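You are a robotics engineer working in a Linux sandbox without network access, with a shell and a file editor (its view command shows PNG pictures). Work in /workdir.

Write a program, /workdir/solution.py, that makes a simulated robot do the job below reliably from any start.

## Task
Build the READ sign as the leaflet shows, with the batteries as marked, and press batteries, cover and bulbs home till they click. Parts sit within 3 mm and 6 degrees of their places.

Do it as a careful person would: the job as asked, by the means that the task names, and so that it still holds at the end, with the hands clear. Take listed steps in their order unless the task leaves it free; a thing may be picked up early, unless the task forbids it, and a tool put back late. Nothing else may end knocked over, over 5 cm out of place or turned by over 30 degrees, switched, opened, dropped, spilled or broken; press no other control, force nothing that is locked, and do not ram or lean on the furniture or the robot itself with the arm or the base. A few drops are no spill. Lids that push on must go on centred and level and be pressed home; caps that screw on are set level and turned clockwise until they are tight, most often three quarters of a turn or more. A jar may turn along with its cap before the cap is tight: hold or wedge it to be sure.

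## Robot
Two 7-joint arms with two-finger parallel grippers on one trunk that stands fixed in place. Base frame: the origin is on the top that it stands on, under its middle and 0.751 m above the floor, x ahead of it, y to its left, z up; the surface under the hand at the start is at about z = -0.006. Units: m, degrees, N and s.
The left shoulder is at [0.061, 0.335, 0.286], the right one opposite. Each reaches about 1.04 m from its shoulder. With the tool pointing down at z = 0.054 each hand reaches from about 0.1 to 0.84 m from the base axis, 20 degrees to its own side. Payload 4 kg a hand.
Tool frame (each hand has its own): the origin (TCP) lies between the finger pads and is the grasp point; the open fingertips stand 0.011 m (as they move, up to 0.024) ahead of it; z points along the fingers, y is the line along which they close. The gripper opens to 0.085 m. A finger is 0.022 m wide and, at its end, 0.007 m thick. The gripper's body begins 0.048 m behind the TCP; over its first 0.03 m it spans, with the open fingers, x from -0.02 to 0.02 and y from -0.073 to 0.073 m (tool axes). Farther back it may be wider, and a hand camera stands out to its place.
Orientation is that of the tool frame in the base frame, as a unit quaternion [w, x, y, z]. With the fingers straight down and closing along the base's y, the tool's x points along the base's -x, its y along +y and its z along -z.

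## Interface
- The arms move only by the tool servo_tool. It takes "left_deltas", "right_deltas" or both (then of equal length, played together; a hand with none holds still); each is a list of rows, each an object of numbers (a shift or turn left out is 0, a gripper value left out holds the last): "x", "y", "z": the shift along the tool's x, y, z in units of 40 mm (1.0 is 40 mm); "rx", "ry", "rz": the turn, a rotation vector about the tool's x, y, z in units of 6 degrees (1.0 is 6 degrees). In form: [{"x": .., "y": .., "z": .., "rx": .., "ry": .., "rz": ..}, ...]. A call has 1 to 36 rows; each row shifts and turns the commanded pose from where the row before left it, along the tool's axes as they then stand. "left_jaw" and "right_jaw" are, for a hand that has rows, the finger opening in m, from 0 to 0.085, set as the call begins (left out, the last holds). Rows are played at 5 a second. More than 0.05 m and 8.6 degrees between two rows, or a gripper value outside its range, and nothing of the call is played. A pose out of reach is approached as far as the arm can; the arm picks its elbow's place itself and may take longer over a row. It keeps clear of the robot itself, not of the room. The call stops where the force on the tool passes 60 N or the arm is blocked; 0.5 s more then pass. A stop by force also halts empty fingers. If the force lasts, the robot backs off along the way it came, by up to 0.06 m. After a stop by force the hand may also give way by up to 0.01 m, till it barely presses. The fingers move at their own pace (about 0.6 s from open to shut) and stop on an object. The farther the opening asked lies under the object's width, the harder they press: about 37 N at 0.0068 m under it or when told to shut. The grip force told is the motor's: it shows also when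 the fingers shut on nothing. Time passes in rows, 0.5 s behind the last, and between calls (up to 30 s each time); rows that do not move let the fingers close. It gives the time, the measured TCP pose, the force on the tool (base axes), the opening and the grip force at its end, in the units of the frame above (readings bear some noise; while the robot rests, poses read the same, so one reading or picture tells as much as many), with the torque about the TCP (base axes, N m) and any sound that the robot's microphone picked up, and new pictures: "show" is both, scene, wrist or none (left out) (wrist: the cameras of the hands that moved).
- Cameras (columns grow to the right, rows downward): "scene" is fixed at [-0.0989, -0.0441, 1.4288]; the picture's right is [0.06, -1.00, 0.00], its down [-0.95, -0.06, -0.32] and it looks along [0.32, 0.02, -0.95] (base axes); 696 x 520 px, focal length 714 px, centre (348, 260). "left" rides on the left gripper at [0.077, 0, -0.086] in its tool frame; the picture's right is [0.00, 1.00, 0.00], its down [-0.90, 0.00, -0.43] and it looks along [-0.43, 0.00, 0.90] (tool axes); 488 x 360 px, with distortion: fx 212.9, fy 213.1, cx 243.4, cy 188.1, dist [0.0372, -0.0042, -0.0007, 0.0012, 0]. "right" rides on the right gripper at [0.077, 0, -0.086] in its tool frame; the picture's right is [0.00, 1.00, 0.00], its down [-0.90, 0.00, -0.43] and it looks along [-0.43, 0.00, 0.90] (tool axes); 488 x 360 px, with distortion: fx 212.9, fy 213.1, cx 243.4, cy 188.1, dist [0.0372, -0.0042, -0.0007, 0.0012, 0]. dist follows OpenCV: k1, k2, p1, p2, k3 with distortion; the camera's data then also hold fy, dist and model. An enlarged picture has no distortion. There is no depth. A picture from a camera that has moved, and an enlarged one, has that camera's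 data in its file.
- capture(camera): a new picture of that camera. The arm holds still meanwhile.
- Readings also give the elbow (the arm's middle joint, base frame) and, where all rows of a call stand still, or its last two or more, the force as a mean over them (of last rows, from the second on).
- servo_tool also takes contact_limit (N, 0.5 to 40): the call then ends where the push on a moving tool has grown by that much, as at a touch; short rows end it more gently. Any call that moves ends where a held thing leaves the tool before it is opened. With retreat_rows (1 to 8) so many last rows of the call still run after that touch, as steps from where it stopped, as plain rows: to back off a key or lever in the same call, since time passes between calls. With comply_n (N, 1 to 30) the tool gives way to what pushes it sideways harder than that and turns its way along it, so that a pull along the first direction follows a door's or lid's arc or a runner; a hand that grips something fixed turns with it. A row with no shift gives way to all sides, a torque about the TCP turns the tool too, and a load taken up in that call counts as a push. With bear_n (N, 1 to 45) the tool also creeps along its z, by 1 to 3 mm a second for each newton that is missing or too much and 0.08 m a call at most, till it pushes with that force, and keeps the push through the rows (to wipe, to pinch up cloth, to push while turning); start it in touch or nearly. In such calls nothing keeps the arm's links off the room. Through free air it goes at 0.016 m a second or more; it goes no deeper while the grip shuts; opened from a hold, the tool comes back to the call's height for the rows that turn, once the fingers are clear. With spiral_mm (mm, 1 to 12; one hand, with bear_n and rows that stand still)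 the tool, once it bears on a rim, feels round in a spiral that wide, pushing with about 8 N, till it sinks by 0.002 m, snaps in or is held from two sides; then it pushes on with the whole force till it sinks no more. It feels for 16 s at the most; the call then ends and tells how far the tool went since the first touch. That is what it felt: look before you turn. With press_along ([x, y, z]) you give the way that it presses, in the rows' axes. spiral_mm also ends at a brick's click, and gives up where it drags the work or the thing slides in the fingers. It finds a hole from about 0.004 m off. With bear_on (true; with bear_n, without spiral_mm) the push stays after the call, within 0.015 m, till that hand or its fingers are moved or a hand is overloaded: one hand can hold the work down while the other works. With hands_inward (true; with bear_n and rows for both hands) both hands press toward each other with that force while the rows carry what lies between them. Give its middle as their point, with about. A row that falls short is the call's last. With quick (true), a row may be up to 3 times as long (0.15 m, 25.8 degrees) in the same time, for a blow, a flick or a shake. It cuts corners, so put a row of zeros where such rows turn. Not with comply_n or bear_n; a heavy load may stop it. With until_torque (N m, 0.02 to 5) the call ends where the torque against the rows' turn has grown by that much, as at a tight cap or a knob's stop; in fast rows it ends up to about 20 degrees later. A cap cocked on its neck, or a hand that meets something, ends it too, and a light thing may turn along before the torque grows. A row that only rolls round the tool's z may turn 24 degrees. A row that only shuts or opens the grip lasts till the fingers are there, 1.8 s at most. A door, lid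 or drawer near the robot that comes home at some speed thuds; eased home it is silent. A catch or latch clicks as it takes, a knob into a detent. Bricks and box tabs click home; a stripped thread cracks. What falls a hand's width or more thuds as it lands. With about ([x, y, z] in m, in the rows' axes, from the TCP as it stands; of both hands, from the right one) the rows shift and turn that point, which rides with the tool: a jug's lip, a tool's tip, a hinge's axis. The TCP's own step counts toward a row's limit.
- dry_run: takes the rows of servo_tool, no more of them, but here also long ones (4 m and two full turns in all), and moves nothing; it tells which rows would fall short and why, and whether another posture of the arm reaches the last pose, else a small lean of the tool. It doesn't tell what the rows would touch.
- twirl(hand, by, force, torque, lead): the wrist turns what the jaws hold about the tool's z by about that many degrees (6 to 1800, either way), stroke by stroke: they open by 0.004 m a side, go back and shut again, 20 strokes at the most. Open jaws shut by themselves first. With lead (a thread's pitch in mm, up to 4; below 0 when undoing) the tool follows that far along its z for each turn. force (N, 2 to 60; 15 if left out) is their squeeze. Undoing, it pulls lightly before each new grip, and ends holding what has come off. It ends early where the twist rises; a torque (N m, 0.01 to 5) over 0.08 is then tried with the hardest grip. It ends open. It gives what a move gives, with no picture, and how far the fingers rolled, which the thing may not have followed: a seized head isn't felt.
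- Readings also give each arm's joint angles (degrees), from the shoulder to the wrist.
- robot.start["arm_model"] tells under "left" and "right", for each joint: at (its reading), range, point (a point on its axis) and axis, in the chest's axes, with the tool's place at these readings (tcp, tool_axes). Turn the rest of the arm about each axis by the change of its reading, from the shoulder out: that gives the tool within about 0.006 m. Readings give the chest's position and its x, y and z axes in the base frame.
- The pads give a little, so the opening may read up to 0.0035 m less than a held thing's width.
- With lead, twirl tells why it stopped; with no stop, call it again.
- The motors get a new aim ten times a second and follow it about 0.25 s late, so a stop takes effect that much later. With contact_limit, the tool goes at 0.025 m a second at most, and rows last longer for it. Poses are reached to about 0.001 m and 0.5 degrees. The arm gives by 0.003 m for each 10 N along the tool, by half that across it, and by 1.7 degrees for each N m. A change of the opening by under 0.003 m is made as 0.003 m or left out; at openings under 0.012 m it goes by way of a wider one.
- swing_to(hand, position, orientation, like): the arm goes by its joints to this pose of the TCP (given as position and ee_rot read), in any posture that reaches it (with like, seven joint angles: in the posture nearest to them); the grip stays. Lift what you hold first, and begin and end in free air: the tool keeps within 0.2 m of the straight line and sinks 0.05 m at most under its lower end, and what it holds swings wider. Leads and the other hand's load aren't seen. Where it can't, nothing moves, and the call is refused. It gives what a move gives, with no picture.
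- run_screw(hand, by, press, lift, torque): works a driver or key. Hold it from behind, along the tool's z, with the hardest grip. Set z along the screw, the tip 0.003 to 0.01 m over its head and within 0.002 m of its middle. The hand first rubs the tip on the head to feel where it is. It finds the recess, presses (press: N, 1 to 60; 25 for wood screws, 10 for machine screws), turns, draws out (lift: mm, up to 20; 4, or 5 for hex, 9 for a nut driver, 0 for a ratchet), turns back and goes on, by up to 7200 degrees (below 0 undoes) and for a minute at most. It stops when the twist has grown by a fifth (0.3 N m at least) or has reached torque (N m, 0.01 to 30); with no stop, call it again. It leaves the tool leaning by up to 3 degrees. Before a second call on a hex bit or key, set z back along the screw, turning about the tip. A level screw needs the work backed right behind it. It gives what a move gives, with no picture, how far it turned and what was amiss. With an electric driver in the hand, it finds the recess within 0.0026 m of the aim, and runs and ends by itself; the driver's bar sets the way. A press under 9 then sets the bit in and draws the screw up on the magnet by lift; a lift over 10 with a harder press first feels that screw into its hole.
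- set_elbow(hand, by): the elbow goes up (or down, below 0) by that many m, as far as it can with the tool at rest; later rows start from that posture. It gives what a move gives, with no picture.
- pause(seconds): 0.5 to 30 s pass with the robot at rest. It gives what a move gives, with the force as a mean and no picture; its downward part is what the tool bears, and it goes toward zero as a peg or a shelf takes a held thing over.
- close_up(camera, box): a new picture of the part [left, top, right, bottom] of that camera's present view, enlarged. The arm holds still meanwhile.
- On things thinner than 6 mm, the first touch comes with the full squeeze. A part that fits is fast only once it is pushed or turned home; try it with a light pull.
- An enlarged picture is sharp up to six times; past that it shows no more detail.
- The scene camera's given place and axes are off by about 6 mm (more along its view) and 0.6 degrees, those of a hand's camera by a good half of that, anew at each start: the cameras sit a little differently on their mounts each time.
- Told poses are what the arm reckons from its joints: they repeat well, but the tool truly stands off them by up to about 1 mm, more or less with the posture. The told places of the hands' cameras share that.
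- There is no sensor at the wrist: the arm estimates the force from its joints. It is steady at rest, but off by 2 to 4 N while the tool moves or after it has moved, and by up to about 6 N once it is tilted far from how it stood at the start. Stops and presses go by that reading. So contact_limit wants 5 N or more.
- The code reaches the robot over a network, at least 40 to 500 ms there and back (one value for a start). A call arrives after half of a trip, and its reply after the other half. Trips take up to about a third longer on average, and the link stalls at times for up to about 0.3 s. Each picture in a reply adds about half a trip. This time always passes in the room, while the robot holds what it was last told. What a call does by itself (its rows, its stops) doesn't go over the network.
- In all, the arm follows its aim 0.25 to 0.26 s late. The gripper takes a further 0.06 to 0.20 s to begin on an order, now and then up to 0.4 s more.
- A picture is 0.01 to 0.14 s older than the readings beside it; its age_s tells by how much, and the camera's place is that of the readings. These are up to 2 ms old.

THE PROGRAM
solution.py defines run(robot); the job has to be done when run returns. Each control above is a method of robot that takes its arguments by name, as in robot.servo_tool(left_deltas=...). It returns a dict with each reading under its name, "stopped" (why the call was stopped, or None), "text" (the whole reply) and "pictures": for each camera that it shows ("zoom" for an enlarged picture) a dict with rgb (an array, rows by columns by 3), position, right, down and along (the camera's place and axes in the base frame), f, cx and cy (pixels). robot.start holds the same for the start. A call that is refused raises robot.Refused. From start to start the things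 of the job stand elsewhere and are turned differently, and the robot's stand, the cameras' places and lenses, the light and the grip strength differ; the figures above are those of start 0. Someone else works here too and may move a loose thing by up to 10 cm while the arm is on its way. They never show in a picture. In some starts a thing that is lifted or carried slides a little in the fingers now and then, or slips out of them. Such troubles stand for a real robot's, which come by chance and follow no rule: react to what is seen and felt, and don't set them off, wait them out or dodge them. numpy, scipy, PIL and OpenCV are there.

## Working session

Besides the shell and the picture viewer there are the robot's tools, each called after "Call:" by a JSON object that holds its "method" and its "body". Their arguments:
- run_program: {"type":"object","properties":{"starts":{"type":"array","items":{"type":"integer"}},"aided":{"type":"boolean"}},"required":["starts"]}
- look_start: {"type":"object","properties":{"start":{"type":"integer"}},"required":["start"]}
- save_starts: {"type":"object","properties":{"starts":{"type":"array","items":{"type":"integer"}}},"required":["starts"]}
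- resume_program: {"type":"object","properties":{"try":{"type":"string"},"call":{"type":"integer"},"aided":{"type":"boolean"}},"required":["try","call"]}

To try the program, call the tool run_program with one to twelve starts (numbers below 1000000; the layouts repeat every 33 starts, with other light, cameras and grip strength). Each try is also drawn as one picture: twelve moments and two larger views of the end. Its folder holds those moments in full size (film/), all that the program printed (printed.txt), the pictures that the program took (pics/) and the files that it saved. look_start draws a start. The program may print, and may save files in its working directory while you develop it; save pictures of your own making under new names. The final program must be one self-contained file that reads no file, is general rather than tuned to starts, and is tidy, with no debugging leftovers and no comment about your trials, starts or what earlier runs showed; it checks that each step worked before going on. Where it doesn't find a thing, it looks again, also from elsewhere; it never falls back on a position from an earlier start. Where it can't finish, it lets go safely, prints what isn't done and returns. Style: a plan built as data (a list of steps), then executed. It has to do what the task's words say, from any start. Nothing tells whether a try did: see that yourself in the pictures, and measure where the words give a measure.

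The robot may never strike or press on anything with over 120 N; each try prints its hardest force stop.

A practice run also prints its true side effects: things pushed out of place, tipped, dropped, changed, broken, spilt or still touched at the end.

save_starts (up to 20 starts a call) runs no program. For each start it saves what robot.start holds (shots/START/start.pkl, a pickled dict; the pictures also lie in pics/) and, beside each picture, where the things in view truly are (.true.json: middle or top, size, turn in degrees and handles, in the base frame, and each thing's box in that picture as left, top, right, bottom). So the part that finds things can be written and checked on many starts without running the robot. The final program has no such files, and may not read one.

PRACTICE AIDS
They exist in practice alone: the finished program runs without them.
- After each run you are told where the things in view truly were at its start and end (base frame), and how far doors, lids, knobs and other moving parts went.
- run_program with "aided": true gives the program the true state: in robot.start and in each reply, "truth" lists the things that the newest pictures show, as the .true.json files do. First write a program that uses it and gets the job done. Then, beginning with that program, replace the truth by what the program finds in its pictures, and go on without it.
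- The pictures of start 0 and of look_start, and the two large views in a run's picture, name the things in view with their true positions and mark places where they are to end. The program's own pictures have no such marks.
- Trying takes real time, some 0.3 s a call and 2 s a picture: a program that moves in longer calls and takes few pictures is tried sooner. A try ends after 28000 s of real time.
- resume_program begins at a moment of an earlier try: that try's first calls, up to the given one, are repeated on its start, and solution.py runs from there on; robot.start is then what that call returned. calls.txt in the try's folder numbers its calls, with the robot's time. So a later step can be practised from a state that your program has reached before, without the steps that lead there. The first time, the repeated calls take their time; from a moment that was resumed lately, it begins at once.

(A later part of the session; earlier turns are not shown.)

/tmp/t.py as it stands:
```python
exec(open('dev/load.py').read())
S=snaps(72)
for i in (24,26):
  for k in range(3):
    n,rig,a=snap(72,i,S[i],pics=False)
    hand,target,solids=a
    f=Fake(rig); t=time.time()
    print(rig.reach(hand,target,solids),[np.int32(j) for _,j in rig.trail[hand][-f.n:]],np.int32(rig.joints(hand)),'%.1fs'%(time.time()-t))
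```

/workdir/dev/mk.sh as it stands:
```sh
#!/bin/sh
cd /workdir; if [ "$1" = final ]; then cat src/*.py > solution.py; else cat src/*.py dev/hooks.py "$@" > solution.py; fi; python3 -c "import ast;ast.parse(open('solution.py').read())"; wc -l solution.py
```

```bash
cd /workdir && sed -i "s/snaps(72)/snaps('026_start72')/; s/snap(72/snap('026_start72'/" /tmp/t.py; OMP_NUM_THREADS=1 python3 /tmp/t.py; (OMP_NUM_THREADS=1 timeout 560 python3 dev/lay.py 0 "range(0,17)" > /tmp/r1.txt 2>&1 & OMP_NUM_THREADS=1 timeout 560 python3 dev/lay.py 0 "range(17,33)" > /tmp/r2.txt 2>&1; wait); cat /tmp/r1.txt /tmp/r2.txt
```

```text
True [array([-12,  48, -55, 116, 122, -45, -15], dtype=int32)] [ 21  41   0 138  69 -50   0] 0.1s
True [array([-12,  48, -55, 116, 122, -45, -15], dtype=int32)] [ 21  41   0 138  69 -50   0] 0.1s
True [array([-12,  48, -55, 116, 122, -45, -15], dtype=int32)] [ 21  41   0 138  69 -50   0] 0.1s
True [array([-12,  48, -55, 116, 122, -45, -15], dtype=int32)] [ 55  47   0 132  64 -50   0] 0.1s
True [array([-12,  48, -55, 116, 122, -45, -15], dtype=int32)] [ 55  47   0 132  64 -50   0] 0.1s
True [array([-12,  48, -55, 116, 122, -45, -15], dtype=int32)] [ 55  47   0 132  64 -50   0] 0.1s
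0 30s battery@[  42 -207    7] h66 stage:r19/19 c23 l0/0 c7
1 8s 
2 8s 
3 41s purple bulb@[-48 416  12] h-172 stage:l27/8 c23 r40/34 c10
4 46s 
5 9s 
6 18s cover@[ 199 -171   10] h87 r50/50 c26 | pink bulb@[139 296  12] h162 l14/81 c22
7 50s yellow bulb@[111 302  12] h-173 stage:l18/15 c23 r39/35 c8 | teal bulb@[-137  329    5] h-115 stage:l50/44 c27 r40/37 c12
8 41s 
9 8s 
10 21s 
11 26s 
12 40s 
13 10s 
14 63s yellow bulb@[-139  441    5] h77 stage:l40/25 c27 l50/25 c7
15 31s 
16 63s teal bulb@[-18 417  12] h154 stage:r20/20 c24 l29/45 c9 | purple bulb@[-123  322    5] h-4 stage:r30/4 c28 l39/34 c9
17 31s 
18 72s yellow bulb@[-105  282    4] h80 stage:r22/46 c23 l29/45 c7
19 34s 
20 30s 
21 22s 
22 9s 
23 8s 
24 25s cover@[103 -74  10] h86 DRAG0,0 r0/0 c3
25 55s cover@[203  47  10] h95 r50/50 c25
26 45s 
27 39s 
28 27s 
29 45s pink bulb@[ 79 382  12] h-101 stage:l19/19 c25 r29/45 c10
30 14s cover@[214 -73   8] h90 r59/59 c31
31 23s 
32 36s 
```

```bash
cd /workdir && dev/mk.sh
```

```text
2395 solution.py
```

Call:
{"method": "run_program", "body": {"starts": [77,78,79,80,82,84,90,91,95,96,97,105]}}

```text
start 77: the program ran to its end; ended at 2158 s after 840 calls; force stops 0; side effects: none; picture: runs/031_start77/film.png
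truly, at the start (base frame, m): teal letter middle [0.331, -0.359, 0.053], turned -96.0 degrees; yellow letter middle [0.321, -0.459, 0.053], turned -96.0 degrees; pink letter middle [0.216, -0.449, 0.053], turned -96.0 degrees; rechargeable battery middle [0.397, 0.053, 0.013], turned -85.0 degrees; rechargeable battery middle [0.459, 0.087, 0.013], turned 12.0 degrees; battery cover middle [0.452, -0.157, 0.016], turned 57.0 degrees; pink bulb middle [0.136, 0.02, 0.008], turned 137.0 degrees; pink bulb middle [0.222, 0.141, 0.016], turned 23.0 degrees; yellow bulb middle [0.392, 0.259, 0.016], turned 113.0 degrees; yellow bulb middle [0.412, 0.109, 0.016], turned -25.0 degrees; teal bulb middle [0.18, 0.27, 0.008], turned 160.0 degrees; teal bulb middle [0.443, 0.249, 0.016], turned 127.0 degrees; purple bulb middle [0.213, 0.193, 0.016], turned -108.0 degrees; purple bulb middle [0.273, 0.221, 0.028], turned -96.0 degrees; wing nut middle [0.533, -0.174, 0.14], turned -96.0 degrees; wing nut middle [0.541, -0.094, 0.14], turned -96.0 degrees
truly, at the end (base frame, m): teal letter middle [0.267, -0.148, 0.069], turned -96.0 degrees; yellow letter middle [0.275, -0.068, 0.069], turned -96.0 degrees; purple letter middle [0.259, -0.227, 0.069], turned -95.0 degrees; pink letter middle [0.282, 0.011, 0.069], turned -96.0 degrees; rechargeable battery middle [0.323, -0.081, 0.041], turned -96.0 degrees; rechargeable battery middle [0.317, -0.144, 0.041], turned -95.0 degrees; battery cover middle [0.32, -0.112, 0.044], turned -96.0 degrees; pink bulb middle [0.232, 0.037, 0.041], turned 81.0 degrees; pink bulb middle [0.228, -0.003, 0.041], turned -155.0 degrees; yellow bulb middle [0.22, -0.083, 0.041], turned -171.0 degrees; yellow bulb middle [0.224, -0.043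, 0.041], turned -172.0 degrees; teal bulb middle [0.217, -0.122, 0.041], turned 145.0 degrees; teal bulb middle [0.213, -0.162, 0.041], turned 174.0 degrees; purple bulb middle [0.209, -0.202, 0.041], turned 145.0 degrees; purple bulb middle [0.205, -0.242, 0.041], turned 37.0 degrees; purple t-shirt middle [0.338, 0.453, 0.042], its own corners (two of the hem, then the upper outer ends) [[0.337, 0.358, 0.002], [0.321, 0.465, 0.0], [0.459, 0.36, 0.01], [0.272, 0.39, -0.001]], the middle of its top edge [0.381, 0.559, 0.003], 12% lying open
The sign is built.
real 3253 s, cpu 359 s, 0 setbacks

start 78: the program ran to its end; ended at 2372 s after 1004 calls; force stops 0; side effects: none; picture: runs/031_start78/film.png
truly, at the start (base frame, m): teal letter middle [0.332, -0.256, 0.052], turned -95.0 degrees; yellow letter middle [0.324, -0.355, 0.052], turned -95.0 degrees; pink letter middle [0.219, -0.347, 0.052], turned -95.0 degrees; rechargeable battery middle [0.399, -0.102, 0.012], turned 132.0 degrees; rechargeable battery middle [0.44, -0.171, 0.011], turned -136.0 degrees; battery cover middle [0.478, -0.005, 0.014], turned 72.0 degrees; pink bulb middle [0.396, 0.38, 0.015], turned -33.0 degrees; pink bulb middle [0.415, 0.231, 0.015], turned 75.0 degrees; yellow bulb middle [0.437, 0.346, 0.015], turned 21.0 degrees; yellow bulb middle [0.227, 0.402, 0.015], turned -81.0 degrees; teal bulb middle [0.396, 0.29, 0.015], turned -72.0 degrees; teal bulb middle [0.195, 0.217, 0.014], turned -120.0 degrees; purple bulb middle [0.183, 0.258, 0.007], turned -126.0 degrees; purple bulb middle [0.463, 0.259, 0.015], turned 78.0 degrees; blotter pad middle [0.627, -0.21, 0.143], turned -5.0 degrees; blotter pad middle [0.62, -0.294, 0.143], turned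 -5.0 degrees
truly, at the end (base frame, m): teal letter middle [0.263, -0.045, 0.068], turned -95.0 degrees; yellow letter middle [0.269, 0.036, 0.068], turned -95.0 degrees; purple letter middle [0.257, -0.124, 0.068], turned -95.0 degrees; pink letter middle [0.276, 0.115, 0.068], turned -94.0 degrees; rechargeable battery middle [0.319, 0.023, 0.04], turned -94.0 degrees; rechargeable battery middle [0.314, -0.04, 0.04], turned -95.0 degrees; battery cover middle [0.316, -0.008, 0.043], turned -95.0 degrees; pink bulb middle [0.223, 0.099, 0.04], turned -155.0 degrees; pink bulb middle [0.226, 0.139, 0.04], turned 165.0 degrees; yellow bulb middle [0.216, 0.02, 0.04], turned -170.0 degrees; yellow bulb middle [0.22, 0.06, 0.04], turned -171.0 degrees; teal bulb middle [0.21, -0.06, 0.04], turned -170.0 degrees; teal bulb middle [0.213, -0.02, 0.04], turned -131.0 degrees; purple bulb middle [0.207, -0.1, 0.04], turned 117.0 degrees; purple bulb middle [0.204, -0.14, 0.04], turned 161.0 degrees; purple t-shirt middle [0.326, 0.556, 0.041], its own corners (two of the hem, then the upper outer ends) [[0.326, 0.462, 0.001], [0.308, 0.569, -0.001], [0.448, 0.466, 0.009], [0.261, 0.493, -0.002]], the middle of its top edge [0.367, 0.664, 0.001], 12% lying open
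The sign is built.
real 3781 s, cpu 550 s, 1 setbacks | #212 cover: the cover is no longer where it was

start 79: the program ran to its end; ended at 2249 s after 852 calls; force stops 0; side effects: none; picture: runs/031_start79/film.png
truly, at the start (base frame, m): teal letter middle [0.336, -0.334, 0.05], turned -96.0 degrees; yellow letter middle [0.325, -0.434, 0.05], turned -96.0 degrees; purple letter middle [0.232, -0.323, 0.05], turned -96.0 degrees; pink letter middle [0.221, -0.423, 0.05], turned -96.0 degrees; rechargeable battery middle [0.441, 0.096, 0.01], turned -9.0 degrees; rechargeable battery middle [0.422, -0.3, 0.009], turned 177.0 degrees; battery cover middle [0.439, -0.141, 0.013], turned -160.0 degrees; pink bulb middle [0.411, 0.212, 0.013], turned -147.0 degrees; pink bulb middle [0.139, 0.075, 0.005], turned 31.0 degrees; yellow bulb middle [0.239, 0.297, 0.013], turned 71.0 degrees; yellow bulb middle [0.444, 0.294, 0.013], turned -15.0 degrees; teal bulb middle [0.484, 0.156, 0.013], turned -81.0 degrees; purple bulb middle [0.397, 0.338, 0.012], turned 97.0 degrees; purple bulb middle [0.415, 0.14, 0.013], turned 172.0 degrees; leaflet middle [0.658, -0.044, 0.348], turned -100.0 degrees; blotter pad middle [0.623, -0.381, 0.141], turned -6.0 degrees
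truly, at the end (base frame, m): teal letter middle [0.274, -0.122, 0.066], turned -96.0 degrees; yellow letter middle [0.282, -0.042, 0.066], turned -96.0 degrees; purple letter middle [0.265, -0.202, 0.066], turned -96.0 degrees; rechargeable battery middle [0.331, -0.055, 0.038], turned -96.0 degrees; rechargeable battery middle [0.324, -0.119, 0.038], turned -96.0 degrees; battery cover middle [0.328, -0.087, 0.041], turned 84.0 degrees; pink bulb middle [0.237, 0.023, 0.038], turned -156.0 degrees; yellow bulb middle [0.233, -0.017, 0.038], turned -171.0 degrees; yellow bulb middle [0.228, -0.056, 0.038], turned 110.0 degrees; teal bulb middle [0.224, -0.096, 0.038], turned 174.0 degrees; teal bulb middle [0.22, -0.136, 0.038], turned 173.0 degrees; purple bulb middle [0.211, -0.215, 0.038], turned 159.0 degrees; purple bulb middle [0.215, -0.176, 0.038], turned 173.0 degrees; purple t-shirt middle [0.351, 0.477, 0.039], its own corners (two of the hem, then the upper outer ends) [[0.349, 0.383, -0.001], [0.334, 0.49, -0.003], [0.471, 0.383, 0.007], [0.285, 0.416, -0.004]], the middle of its top edge [0.395, 0.584, -0.001], 12% lying open
The sign is built.
real 3252 s, cpu 396 s, 1 setbacks | #165 cover: the cover or something near it has moved

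start 80: the program ran to its end; ended at 2308 s after 956 calls; force stops 0; side effects: none; picture: runs/031_start80/film.png
truly, at the start (base frame, m): teal letter middle [0.348, -0.332, 0.053], turned -91.0 degrees; yellow letter middle [0.347, -0.432, 0.053], turned -91.0 degrees; purple letter middle [0.243, -0.331, 0.053], turned -91.0 degrees; pink letter middle [0.242, -0.431, 0.053], turned -91.0 degrees; rechargeable battery middle [0.482, 0.122, 0.012], turned 175.0 degrees; rechargeable battery middle [0.378, 0.068, 0.013], turned 102.0 degrees; battery cover middle [0.422, -0.241, 0.016], turned -174.0 degrees; pink bulb middle [0.426, 0.24, 0.016], turned -8.0 degrees; pink bulb middle [0.166, 0.17, 0.011], turned -115.0 degrees; yellow bulb middle [0.13, 0.35, 0.008], turned 139.0 degrees; yellow bulb middle [0.31, 0.145, 0.028], turned -91.0 degrees; teal bulb middle [0.412, 0.181, 0.016], turned -148.0 degrees; teal bulb middle [0.399, 0.301, 0.016], turned 45.0 degrees; purple bulb middle [0.355, 0.228, 0.016], turned -130.0 degrees; purple bulb middle [0.366, 0.146, 0.016], turned -1.0 degrees; leaflet middle [0.661, -0.012, 0.351], turned -81.0 degrees
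truly, at the end (base frame, m): teal letter middle [0.266, -0.126, 0.069], turned -91.0 degrees; yellow letter middle [0.267, -0.046, 0.069], turned -91.0 degrees; purple letter middle [0.265, -0.206, 0.069], turned -91.0 degrees; pink letter middle [0.269, 0.034, 0.069], turned -91.0 degrees; rechargeable battery middle [0.316, -0.118, 0.041], turned -91.0 degrees; rechargeable battery middle [0.317, -0.054, 0.041], turned -91.0 degrees; battery cover middle [0.317, -0.086, 0.044], turned -91.0 degrees; pink bulb middle [0.216, 0.015, 0.041], turned -151.0 degrees; pink bulb middle [0.217, 0.055, 0.041], turned 118.0 degrees; yellow bulb middle [0.215, -0.065, 0.041], turned 55.0 degrees; yellow bulb middle [0.216, -0.025, 0.041], turned 78.0 degrees; teal bulb middle [0.214, -0.105, 0.041], turned 178.0 degrees; teal bulb middle [0.214, -0.145, 0.041], turned 179.0 degrees; purple bulb middle [0.213, -0.225, 0.041], turned -122.0 degrees; purple bulb middle [0.213, -0.185, 0.041], turned 151.0 degrees; purple t-shirt middle [0.287, 0.478, 0.042], its own corners (two of the hem, then the upper outer ends) [[0.294, 0.384, 0.002], [0.268, 0.489, 0.0], [0.416, 0.396, 0.01], [0.226, 0.41, 0.0]], the middle of its top edge [0.321, 0.587, 0.003], 12% lying open
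The sign is built.
real 3484 s, cpu 361 s, 3 setbacks | #181 battery: the battery slipped out of the fingers | #200 battery: the battery is no longer where it was | #254 cover: the cover is no longer where it was

start 82: the program ran to its end; ended at 2119 s after 898 calls; force stops 0; side effects: none; picture: runs/031_start82/film.png
truly, at the start (base frame, m): teal letter middle [0.322, -0.295, 0.047], turned -88.0 degrees; yellow letter middle [0.325, -0.395, 0.047], turned -88.0 degrees; purple letter middle [0.217, -0.298, 0.047], turned -88.0 degrees; pink letter middle [0.22, -0.398, 0.047], turned -88.0 degrees; rechargeable battery middle [0.412, 0.144, 0.007], turned -85.0 degrees; rechargeable battery middle [0.428, -0.084, 0.007], turned -4.0 degrees; battery cover middle [0.367, -0.179, 0.01], turned 84.0 degrees; pink bulb middle [0.135, 0.204, 0.01], turned -153.0 degrees; pink bulb middle [0.324, 0.211, 0.01], turned -35.0 degrees; yellow bulb middle [0.255, 0.376, 0.009], turned 86.0 degrees; yellow bulb middle [0.325, 0.349, 0.01], turned -81.0 degrees; teal bulb middle [0.401, 0.237, 0.01], turned 0.0 degrees; teal bulb middle [0.206, 0.361, 0.01], turned -54.0 degrees; purple bulb middle [0.091, 0.267, 0.002], turned -146.0 degrees; purple bulb middle [0.144, 0.156, 0.01], turned 94.0 degrees; wing nut middle [0.497, -0.005, 0.134], turned -88.0 degrees
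truly, at the end (base frame, m): teal letter middle [0.231, -0.093, 0.063], turned -88.0 degrees; yellow letter middle [0.228, -0.013, 0.063], turned -88.0 degrees; purple letter middle [0.233, -0.173, 0.063], turned -89.0 degrees; pink letter middle [0.226, 0.067, 0.063], turned -88.0 degrees; rechargeable battery middle [0.28, -0.084, 0.035], turned -88.0 degrees; rechargeable battery middle [0.278, -0.02, 0.035], turned -88.0 degrees; battery cover middle [0.279, -0.052, 0.038], turned 92.0 degrees; pink bulb middle [0.173, 0.085, 0.035], turned 152.0 degrees; pink bulb middle [0.174, 0.045, 0.035], turned 121.0 degrees; yellow bulb middle [0.176, 0.005, 0.035], turned -163.0 degrees; yellow bulb middle [0.177, -0.035, 0.035], turned -178.0 degrees; teal bulb middle [0.178, -0.075, 0.035], turned -164.0 degrees; teal bulb middle [0.179, -0.115, 0.035], turned -179.0 degrees; purple bulb middle [0.182, -0.195, 0.035], turned -94.0 degrees; purple bulb middle [0.18, -0.155, 0.035], turned 167.0 degrees; purple t-shirt middle [0.225, 0.511, 0.036], its own corners (two of the hem, then the upper outer ends) [[0.236, 0.417, -0.004], [0.206, 0.521, -0.006], [0.357, 0.434, 0.004], [0.168, 0.441, -0.006]], the middle of its top edge [0.254, 0.622, -0.003], 12% lying open
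The sign is built.
real 3295 s, cpu 490 s, 1 setbacks | #543 yellow bulb: it does not go into its seat the way that it is he

start 84: the program ran to its end; ended at 1945 s after 898 calls; force stops 0; side effects: none; picture: runs/031_start84/film.png
truly, at the start (base frame, m): teal letter middle [0.371, -0.212, 0.047], turned -89.0 degrees; yellow letter middle [0.372, -0.312, 0.047], turned -89.0 degrees; purple letter middle [0.266, -0.213, 0.047], turned -89.0 degrees; pink letter middle [0.267, -0.313, 0.047], turned -89.0 degrees; rechargeable battery middle [0.481, -0.112, 0.006], turned -98.0 degrees; rechargeable battery middle [0.422, 0.079, 0.011], turned 91.0 degrees; battery cover middle [0.423, -0.051, 0.01], turned -89.0 degrees; pink bulb middle [0.407, 0.384, 0.01], turned 38.0 degrees; pink bulb middle [0.318, 0.456, 0.01], turned 106.0 degrees; yellow bulb middle [0.175, 0.307, 0.005], turned -163.0 degrees; yellow bulb middle [0.319, 0.264, 0.022], turned -89.0 degrees; teal bulb middle [0.385, 0.423, 0.01], turned -151.0 degrees; teal bulb middle [0.366, 0.289, 0.01], turned -140.0 degrees; purple bulb middle [0.419, 0.329, 0.01], turned 93.0 degrees; purple bulb middle [0.138, 0.41, 0.002], turned -153.0 degrees; violet card middle [0.653, 0.298, 0.138], turned 1.0 degrees
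truly, at the end (base frame, m): teal letter middle [0.282, -0.008, 0.063], turned -89.0 degrees; yellow letter middle [0.281, 0.072, 0.063], turned -89.0 degrees; purple letter middle [0.284, -0.088, 0.063], turned -89.0 degrees; pink letter middle [0.28, 0.151, 0.063], turned -89.0 degrees; rechargeable battery middle [0.332, 0.001, 0.035], turned -89.0 degrees; rechargeable battery middle [0.331, 0.065, 0.035], turned -89.0 degrees; battery cover middle [0.332, 0.033, 0.038], turned -89.0 degrees; pink bulb middle [0.227, 0.171, 0.035], turned -135.0 degrees; pink bulb middle [0.228, 0.131, 0.035], turned -135.0 degrees; yellow bulb middle [0.229, 0.051, 0.035], turned -145.0 degrees; yellow bulb middle [0.229, 0.091, 0.035], turned -167.0 degrees; teal bulb middle [0.231, -0.029, 0.035], turned -165.0 degrees; teal bulb middle [0.23, 0.011, 0.035], turned -165.0 degrees; purple bulb middle [0.231, -0.069, 0.035], turned -178.0 degrees; purple bulb middle [0.232, -0.109, 0.035], turned -90.0 degrees; purple t-shirt middle [0.286, 0.596, 0.036], its own corners (two of the hem, then the upper outer ends) [[0.295, 0.502, -0.004], [0.267, 0.606, -0.006], [0.416, 0.517, 0.004], [0.227, 0.526, -0.007]], the middle of its top edge [0.316, 0.707, -0.004], 12% lying open
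The sign is built.
real 2784 s, cpu 303 s, 1 setbacks | #515 pink bulb: no clear way for the left arm

start 90: the program ran to its end; ended at 2450 s after 893 calls; force stops 0; side effects: none; picture: runs/031_start90/film.png
truly, at the start (base frame, m): teal letter middle [0.356, -0.354, 0.05], turned -91.0 degrees; yellow letter middle [0.355, -0.454, 0.05], turned -91.0 degrees; purple letter middle [0.251, -0.353, 0.05], turned -91.0 degrees; pink letter middle [0.25, -0.453, 0.05], turned -91.0 degrees; rechargeable battery middle [0.459, 0.1, 0.009], turned 29.0 degrees; rechargeable battery middle [0.472, -0.078, 0.009], turned -115.0 degrees; battery cover middle [0.377, -0.184, 0.013], turned 86.0 degrees; pink bulb middle [0.45, 0.213, 0.012], turned -58.0 degrees; pink bulb middle [0.246, 0.171, 0.025], turned -91.0 degrees; yellow bulb middle [0.169, 0.284, 0.005], turned -121.0 degrees; yellow bulb middle [0.19, 0.195, 0.012], turned 93.0 degrees; teal bulb middle [0.161, 0.231, 0.005], turned 177.0 degrees; teal bulb middle [0.405, 0.302, 0.012], turned 31.0 degrees; purple bulb middle [0.396, 0.15, 0.012], turned -160.0 degrees; purple bulb middle [0.369, 0.241, 0.012], turned 77.0 degrees; leaflet middle [0.653, -0.102, 0.348], turned -86.0 degrees
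truly, at the end (base frame, m): teal letter middle [0.272, -0.147, 0.066], turned -91.0 degrees; yellow letter middle [0.273, -0.067, 0.066], turned -91.0 degrees; purple letter middle [0.271, -0.227, 0.066], turned -91.0 degrees; pink letter middle [0.274, 0.013, 0.066], turned -91.0 degrees; rechargeable battery middle [0.322, -0.139, 0.037], turned -91.0 degrees; rechargeable battery middle [0.323, -0.075, 0.039], turned -90.0 degrees; battery cover middle [0.322, -0.107, 0.041], turned -91.0 degrees; pink bulb middle [0.222, -0.006, 0.038], turned 119.0 degrees; pink bulb middle [0.222, 0.034, 0.038], turned 164.0 degrees; yellow bulb middle [0.221, -0.086, 0.038], turned -159.0 degrees; yellow bulb middle [0.221, -0.046, 0.038], turned -165.0 degrees; teal bulb middle [0.22, -0.126, 0.038], turned 178.0 degrees; teal bulb middle [0.22, -0.166, 0.038], turned 118.0 degrees; purple bulb middle [0.219, -0.206, 0.038], turned 180.0 degrees; purple bulb middle [0.219, -0.246, 0.038], turned -108.0 degrees; purple t-shirt middle [0.291, 0.455, 0.039], its own corners (two of the hem, then the upper outer ends) [[0.298, 0.361, -0.002], [0.272, 0.466, -0.003], [0.419, 0.373, 0.007], [0.23, 0.387, -0.004]], the middle of its top edge [0.324, 0.565, -0.001], 12% lying open
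The sign is built.
real 3616 s, cpu 482 s, 1 setbacks | #606 yellow bulb: no clear way for the left arm

start 91: the program ran to its end; ended at 2124 s after 858 calls; force stops 0; side effects: none; picture: runs/031_start91/film.png
truly, at the start (base frame, m): teal letter middle [0.337, -0.282, 0.05], turned -93.0 degrees; yellow letter middle [0.332, -0.382, 0.05], turned -93.0 degrees; purple letter middle [0.232, -0.277, 0.05], turned -93.0 degrees; pink letter middle [0.227, -0.377, 0.05], turned -93.0 degrees; rechargeable battery middle [0.38, -0.015, 0.01], turned -44.0 degrees; rechargeable battery middle [0.45, -0.181, 0.01], turned -146.0 degrees; battery cover middle [0.47, 0.004, 0.013], turned 93.0 degrees; pink bulb middle [0.428, 0.197, 0.013], turned -33.0 degrees; pink bulb middle [0.155, 0.295, 0.005], turned -150.0 degrees; yellow bulb middle [0.297, 0.42, 0.006], turned -12.0 degrees; yellow bulb middle [0.108, 0.194, 0.006], turned 0.0 degrees; teal bulb middle [0.132, 0.377, 0.006], turned -48.0 degrees; teal bulb middle [0.383, 0.351, 0.013], turned -25.0 degrees; purple bulb middle [0.365, 0.282, 0.013], turned -137.0 degrees; purple bulb middle [0.192, 0.246, 0.013], turned 150.0 degrees; marigold card middle [0.655, 0.293, 0.142], turned -3.0 degrees
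truly, at the end (base frame, m): teal letter middle [0.261, -0.073, 0.066], turned -92.0 degrees; yellow letter middle [0.265, 0.007, 0.066], turned -93.0 degrees; purple letter middle [0.258, -0.154, 0.066], turned -93.0 degrees; pink letter middle [0.268, 0.086, 0.066], turned -93.0 degrees; rechargeable battery middle [0.314, -0.004, 0.038], turned -92.0 degrees; battery cover middle [0.313, -0.036, 0.041], turned 88.0 degrees; pink bulb middle [0.215, 0.069, 0.038], turned -155.0 degrees; pink bulb middle [0.217, 0.109, 0.038], turned 9.0 degrees; yellow bulb middle [0.212, -0.011, 0.038], turned -6.0 degrees; yellow bulb middle [0.214, 0.029, 0.038], turned 136.0 degrees; teal bulb middle [0.21, -0.051, 0.038], turned 54.0 degrees; teal bulb middle [0.208, -0.091, 0.038], turned -168.0 degrees; purple bulb middle [0.205, -0.171, 0.038], turned 162.0 degrees; purple bulb middle [0.206, -0.131, 0.038], turned 117.0 degrees; purple t-shirt middle [0.303, 0.529, 0.039], its own corners (two of the hem, then the upper outer ends) [[0.31, 0.435, -0.001], [0.285, 0.541, -0.003], [0.428, 0.443, 0.008], [0.24, 0.464, -0.003]], the middle of its top edge [0.341, 0.638, 0.0], 12% lying open
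The sign is built.
real 3259 s, cpu 414 s, 0 setbacks

start 95: the program ran to its end; ended at 2034 s after 911 calls; force stops 0; side effects: none; picture: runs/031_start95/film.png
truly, at the start (base frame, m): teal letter middle [0.411, -0.252, 0.049], turned -85.0 degrees; yellow letter middle [0.42, -0.351, 0.049], turned -85.0 degrees; purple letter middle [0.307, -0.261, 0.049], turned -85.0 degrees; pink letter middle [0.315, -0.36, 0.049], turned -85.0 degrees; rechargeable battery middle [0.48, 0.199, 0.009], turned -86.0 degrees; rechargeable battery middle [0.482, -0.002, 0.009], turned -150.0 degrees; battery cover middle [0.486, -0.111, 0.012], turned -65.0 degrees; pink bulb middle [0.354, 0.38, 0.012], turned -174.0 degrees; pink bulb middle [0.253, 0.261, 0.024], turned -85.0 degrees; yellow bulb middle [0.189, 0.344, 0.012], turned -107.0 degrees; yellow bulb middle [0.38, 0.242, 0.012], turned -179.0 degrees; teal bulb middle [0.16, 0.283, 0.004], turned 156.0 degrees; teal bulb middle [0.409, 0.373, 0.012], turned 179.0 degrees; purple bulb middle [0.37, 0.283, 0.012], turned -101.0 degrees; purple bulb middle [0.427, 0.253, 0.012], turned 115.0 degrees; poppy card middle [0.665, 0.191, 0.141], turned 5.0 degrees
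truly, at the end (base frame, m): teal letter middle [0.308, -0.054, 0.065], turned -85.0 degrees; yellow letter middle [0.301, 0.026, 0.065], turned -85.0 degrees; purple letter middle [0.316, -0.133, 0.065], turned -85.0 degrees; pink letter middle [0.295, 0.105, 0.065], turned -85.0 degrees; rechargeable battery middle [0.357, -0.041, 0.037], turned -85.0 degrees; rechargeable battery middle [0.352, 0.022, 0.037], turned -85.0 degrees; battery cover middle [0.355, -0.01, 0.04], turned 95.0 degrees; pink bulb middle [0.244, 0.081, 0.037], turned -146.0 degrees; pink bulb middle [0.241, 0.121, 0.037], turned -37.0 degrees; yellow bulb middle [0.251, 0.001, 0.037], turned 141.0 degrees; yellow bulb middle [0.248, 0.041, 0.037], turned -160.0 degrees; teal bulb middle [0.255, -0.038, 0.037], turned -146.0 degrees; teal bulb middle [0.258, -0.078, 0.037], turned -176.0 degrees; purple bulb middle [0.265, -0.158, 0.037], turned 94.0 degrees; purple bulb middle [0.262, -0.118, 0.037], turned 170.0 degrees; purple t-shirt middle [0.271, 0.548, 0.038], its own corners (two of the hem, then the upper outer ends) [[0.287, 0.455, -0.002], [0.251, 0.557, -0.004], [0.406, 0.479, 0.006], [0.218, 0.475, -0.004]], the middle of its top edge [0.294, 0.661, -0.001], 12% lying open
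The sign is built.
real 3357 s, cpu 386 s, 3 setbacks | #146 battery: the right arm stopped on its way: stopped (left hand): | #151 battery: the battery slipped out of the fingers | #600 yellow bulb: it does not go into its seat the way that it is he

start 96: the program ran to its end; ended at 2070 s after 844 calls; force stops 0; side effects: none; picture: runs/031_start96/film.png
truly, at the start (base frame, m): teal letter middle [0.37, -0.235, 0.049], turned -93.0 degrees; yellow letter middle [0.364, -0.335, 0.049], turned -93.0 degrees; purple letter middle [0.265, -0.229, 0.049], turned -93.0 degrees; pink letter middle [0.26, -0.329, 0.049], turned -93.0 degrees; rechargeable battery middle [0.504, 0.198, 0.009], turned -11.0 degrees; rechargeable battery middle [0.436, 0.177, 0.009], turned -122.0 degrees; battery cover middle [0.51, -0.071, 0.009], turned 87.0 degrees; pink bulb middle [0.233, 0.432, 0.012], turned 47.0 degrees; pink bulb middle [0.469, 0.373, 0.012], turned 53.0 degrees; yellow bulb middle [0.159, 0.242, 0.005], turned 63.0 degrees; yellow bulb middle [0.201, 0.379, 0.005], turned -115.0 degrees; teal bulb middle [0.403, 0.244, 0.012], turned -148.0 degrees; teal bulb middle [0.423, 0.318, 0.012], turned 68.0 degrees; purple bulb middle [0.422, 0.37, 0.012], turned 31.0 degrees; wing nut middle [0.568, 0.039, 0.136], turned -93.0 degrees; wing nut middle [0.564, -0.041, 0.136], turned -93.0 degrees
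truly, at the end (base frame, m): teal letter middle [0.296, -0.026, 0.065], turned -94.0 degrees; yellow letter middle [0.301, 0.054, 0.065], turned -93.0 degrees; purple letter middle [0.291, -0.106, 0.065], turned -94.0 degrees; pink letter middle [0.305, 0.134, 0.065], turned -93.0 degrees; rechargeable battery middle [0.346, -0.021, 0.037], turned -94.0 degrees; rechargeable battery middle [0.35, 0.043, 0.037], turned -93.0 degrees; battery cover middle [0.348, 0.011, 0.04], turned -93.0 degrees; pink bulb middle [0.254, 0.157, 0.037], turned -169.0 degrees; pink bulb middle [0.252, 0.117, 0.037], turned -139.0 degrees; yellow bulb middle [0.25, 0.077, 0.037], turned -158.0 degrees; yellow bulb middle [0.247, 0.037, 0.037], turned 62.0 degrees; teal bulb middle [0.245, -0.003, 0.037], turned -169.0 degrees; teal bulb middle [0.243, -0.043, 0.037], turned -169.0 degrees; purple bulb middle [0.24, -0.083, 0.037], turned 176.0 degrees; purple bulb middle [0.238, -0.123, 0.037], turned 177.0 degrees; purple t-shirt middle [0.342, 0.576, 0.038], its own corners (two of the hem, then the upper outer ends) [[0.345, 0.482, -0.002], [0.324, 0.588, -0.004], [0.466, 0.489, 0.007], [0.279, 0.511, -0.004]], the middle of its top edge [0.38, 0.685, -0.001], 12% lying open
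The sign is built.
real 3101 s, cpu 415 s, 0 setbacks

start 97: the program ran to its end; ended at 1943 s after 905 calls; force stops 0; side effects: none; picture: runs/031_start97/film.png
truly, at the start (base frame, m): teal letter middle [0.371, -0.357, 0.046], turned -92.0 degrees; yellow letter middle [0.368, -0.457, 0.046], turned -92.0 degrees; purple letter middle [0.266, -0.353, 0.046], turned -92.0 degrees; pink letter middle [0.263, -0.453, 0.046], turned -92.0 degrees; rechargeable battery middle [0.429, -0.142, 0.006], turned 152.0 degrees; rechargeable battery middle [0.394, 0.103, 0.006], turned -108.0 degrees; battery cover middle [0.439, -0.248, 0.009], turned -93.0 degrees; pink bulb middle [0.197, 0.047, 0.004], turned -110.0 degrees; pink bulb middle [0.231, 0.253, 0.009], turned 54.0 degrees; yellow bulb middle [0.392, 0.204, 0.009], turned -158.0 degrees; yellow bulb middle [0.196, 0.141, 0.001], turned 127.0 degrees; teal bulb middle [0.483, 0.132, 0.009], turned 43.0 degrees; teal bulb middle [0.346, 0.264, 0.021], turned -92.0 degrees; purple bulb middle [0.467, 0.205, 0.009], turned -135.0 degrees; purple bulb middle [0.432, 0.293, 0.009], turned -122.0 degrees; wing nut middle [0.563, -0.078, 0.133], turned -92.0 degrees
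truly, at the end (base frame, m): teal letter middle [0.28, -0.142, 0.062], turned -96.0 degrees; yellow letter middle [0.288, -0.062, 0.062], turned -96.0 degrees; purple letter middle [0.271, -0.222, 0.062], turned -96.0 degrees; pink letter middle [0.296, 0.017, 0.062], turned -96.0 degrees; rechargeable battery middle [0.337, -0.075, 0.034], turned -96.0 degrees; rechargeable battery middle [0.33, -0.139, 0.034], turned -96.0 degrees; battery cover middle [0.333, -0.107, 0.037], turned 84.0 degrees; pink bulb middle [0.246, 0.043, 0.034], turned -172.0 degrees; pink bulb middle [0.242, 0.003, 0.034], turned 167.0 degrees; yellow bulb middle [0.234, -0.077, 0.034], turned 174.0 degrees; yellow bulb middle [0.238, -0.037, 0.034], turned -137.0 degrees; teal bulb middle [0.23, -0.117, 0.034], turned 114.0 degrees; teal bulb middle [0.226, -0.156, 0.034], turned 13.0 degrees; purple bulb middle [0.221, -0.196, 0.034], turned 113.0 degrees; purple bulb middle [0.217, -0.236, 0.034], turned 130.0 degrees; purple t-shirt middle [0.324, 0.454, 0.035], its own corners (two of the hem, then the upper outer ends) [[0.329, 0.36, -0.005], [0.306, 0.465, -0.007], [0.451, 0.369, 0.003], [0.263, 0.387, -0.008]], the middle of its top edge [0.36, 0.563, -0.004], 12% lying open
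The sign is built.
real 2927 s, cpu 328 s, 5 setbacks | #171 cover: the cover is no longer where it was | #192 cover: the fingers missed it | #517 pink bulb: no clear way for the left arm | #529 pink bulb: no clear way for the left arm | #869 letter E: the letter E or something near it has moved

start 105: the program ran to its end; ended at 2486 s after 929 calls; force stops 0; side effects: none; picture: runs/031_start105/film.png
truly, at the start (base frame, m): teal letter middle [0.352, -0.201, 0.051], turned -90.0 degrees; yellow letter middle [0.353, -0.301, 0.051], turned -90.0 degrees; purple letter middle [0.247, -0.202, 0.051], turned -90.0 degrees; pink letter middle [0.248, -0.302, 0.051], turned -90.0 degrees; rechargeable battery middle [0.441, 0.164, 0.011], turned -6.0 degrees; rechargeable battery middle [0.427, 0.022, 0.011], turned -12.0 degrees; battery cover middle [0.467, -0.126, 0.014], turned 88.0 degrees; pink bulb middle [0.409, 0.339, 0.014], turned -106.0 degrees; yellow bulb middle [0.233, 0.418, 0.026], turned -90.0 degrees; yellow bulb middle [0.272, 0.461, 0.014], turned 142.0 degrees; teal bulb middle [0.414, 0.4, 0.014], turned -46.0 degrees; teal bulb middle [0.391, 0.306, 0.014], turned 7.0 degrees; purple bulb middle [0.356, 0.408, 0.014], turned -72.0 degrees; purple bulb middle [0.136, 0.396, 0.006], turned 109.0 degrees; blotter pad middle [0.643, -0.214, 0.143], turned 0.0 degrees; blotter pad middle [0.642, -0.129, 0.143], turned 0.0 degrees
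truly, at the end (base frame, m): teal letter middle [0.266, 0.003, 0.067], turned -89.0 degrees; yellow letter middle [0.265, 0.083, 0.067], turned -90.0 degrees; purple letter middle [0.267, -0.077, 0.067], turned -89.0 degrees; pink letter middle [0.264, 0.163, 0.067], turned -89.0 degrees; rechargeable battery middle [0.316, 0.012, 0.039], turned -89.0 degrees; rechargeable battery middle [0.315, 0.076, 0.039], turned -89.0 degrees; battery cover middle [0.315, 0.044, 0.042], turned -89.0 degrees; pink bulb middle [0.211, 0.182, 0.039], turned -135.0 degrees; pink bulb middle [0.212, 0.142, 0.039], turned -119.0 degrees; yellow bulb middle [0.212, 0.102, 0.039], turned 120.0 degrees; yellow bulb middle [0.213, 0.062, 0.039], turned -101.0 degrees; teal bulb middle [0.214, -0.018, 0.039], turned -164.0 degrees; teal bulb middle [0.214, 0.022, 0.039], turned -150.0 degrees; purple bulb middle [0.215, -0.098, 0.039], turned -180.0 degrees; purple bulb middle [0.215, -0.058, 0.039], turned -166.0 degrees; purple t-shirt middle [0.273, 0.607, 0.04], its own corners (two of the hem, then the upper outer ends) [[0.282, 0.513, 0.0], [0.254, 0.618, -0.002], [0.403, 0.528, 0.008], [0.214, 0.538, -0.002]], the middle of its top edge [0.305, 0.718, 0.001], 12% lying open
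The sign is built.
real 3632 s, cpu 376 s, 1 setbacks | #173 cover: the cover is no longer where it was
```

```bash
cd /workdir; ls; ls dev; ls runs 2>/dev/null | tail -20; wc -l src/*.py; cat dev/mk.sh
```

```text
dev
pics
runs
shots
solution.py
src
start0
allt.pkl
c28.py
cal0.py
cal007.pkl
dbg.py
ed.py
exp_lib.py
frames.pkl
hooks.py
lay.py
lg
lib0.py
load.py
mk.sh
mont.py
pm.py
reg.py
s28.py
syn.py
x1.py
x2.py
x3.py
x4.py
x5.py
x6.py
x7.py
026_start73
026_start74
026_start75
026_start76
027_start72
028_start72
029_start72
030_start72
031_start105
031_start77
031_start78
031_start79
031_start80
031_start82
031_start84
031_start90
031_start91
031_start95
031_start96
031_start97
   203 src/10_geometry.py
   151 src/20_arm.py
   214 src/40_vision.py
    41 src/45_kit.py
   139 src/46_parts.py
   215 src/47_finding.py
    33 src/48_plan.py
   335 src/50_rig.py
    98 src/60_sign.py
   205 src/70_bench.py
   145 src/75_lookout.py
   266 src/80_planner.py
   254 src/90_builder.py
  2299 total
#!/bin/sh
cd /workdir; if [ "$1" = final ]; then cat src/*.py > solution.py; else cat src/*.py dev/hooks.py "$@" > solution.py; fi; python3 -c "import ast;ast.parse(open('solution.py').read())"; wc -l solution.py
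```

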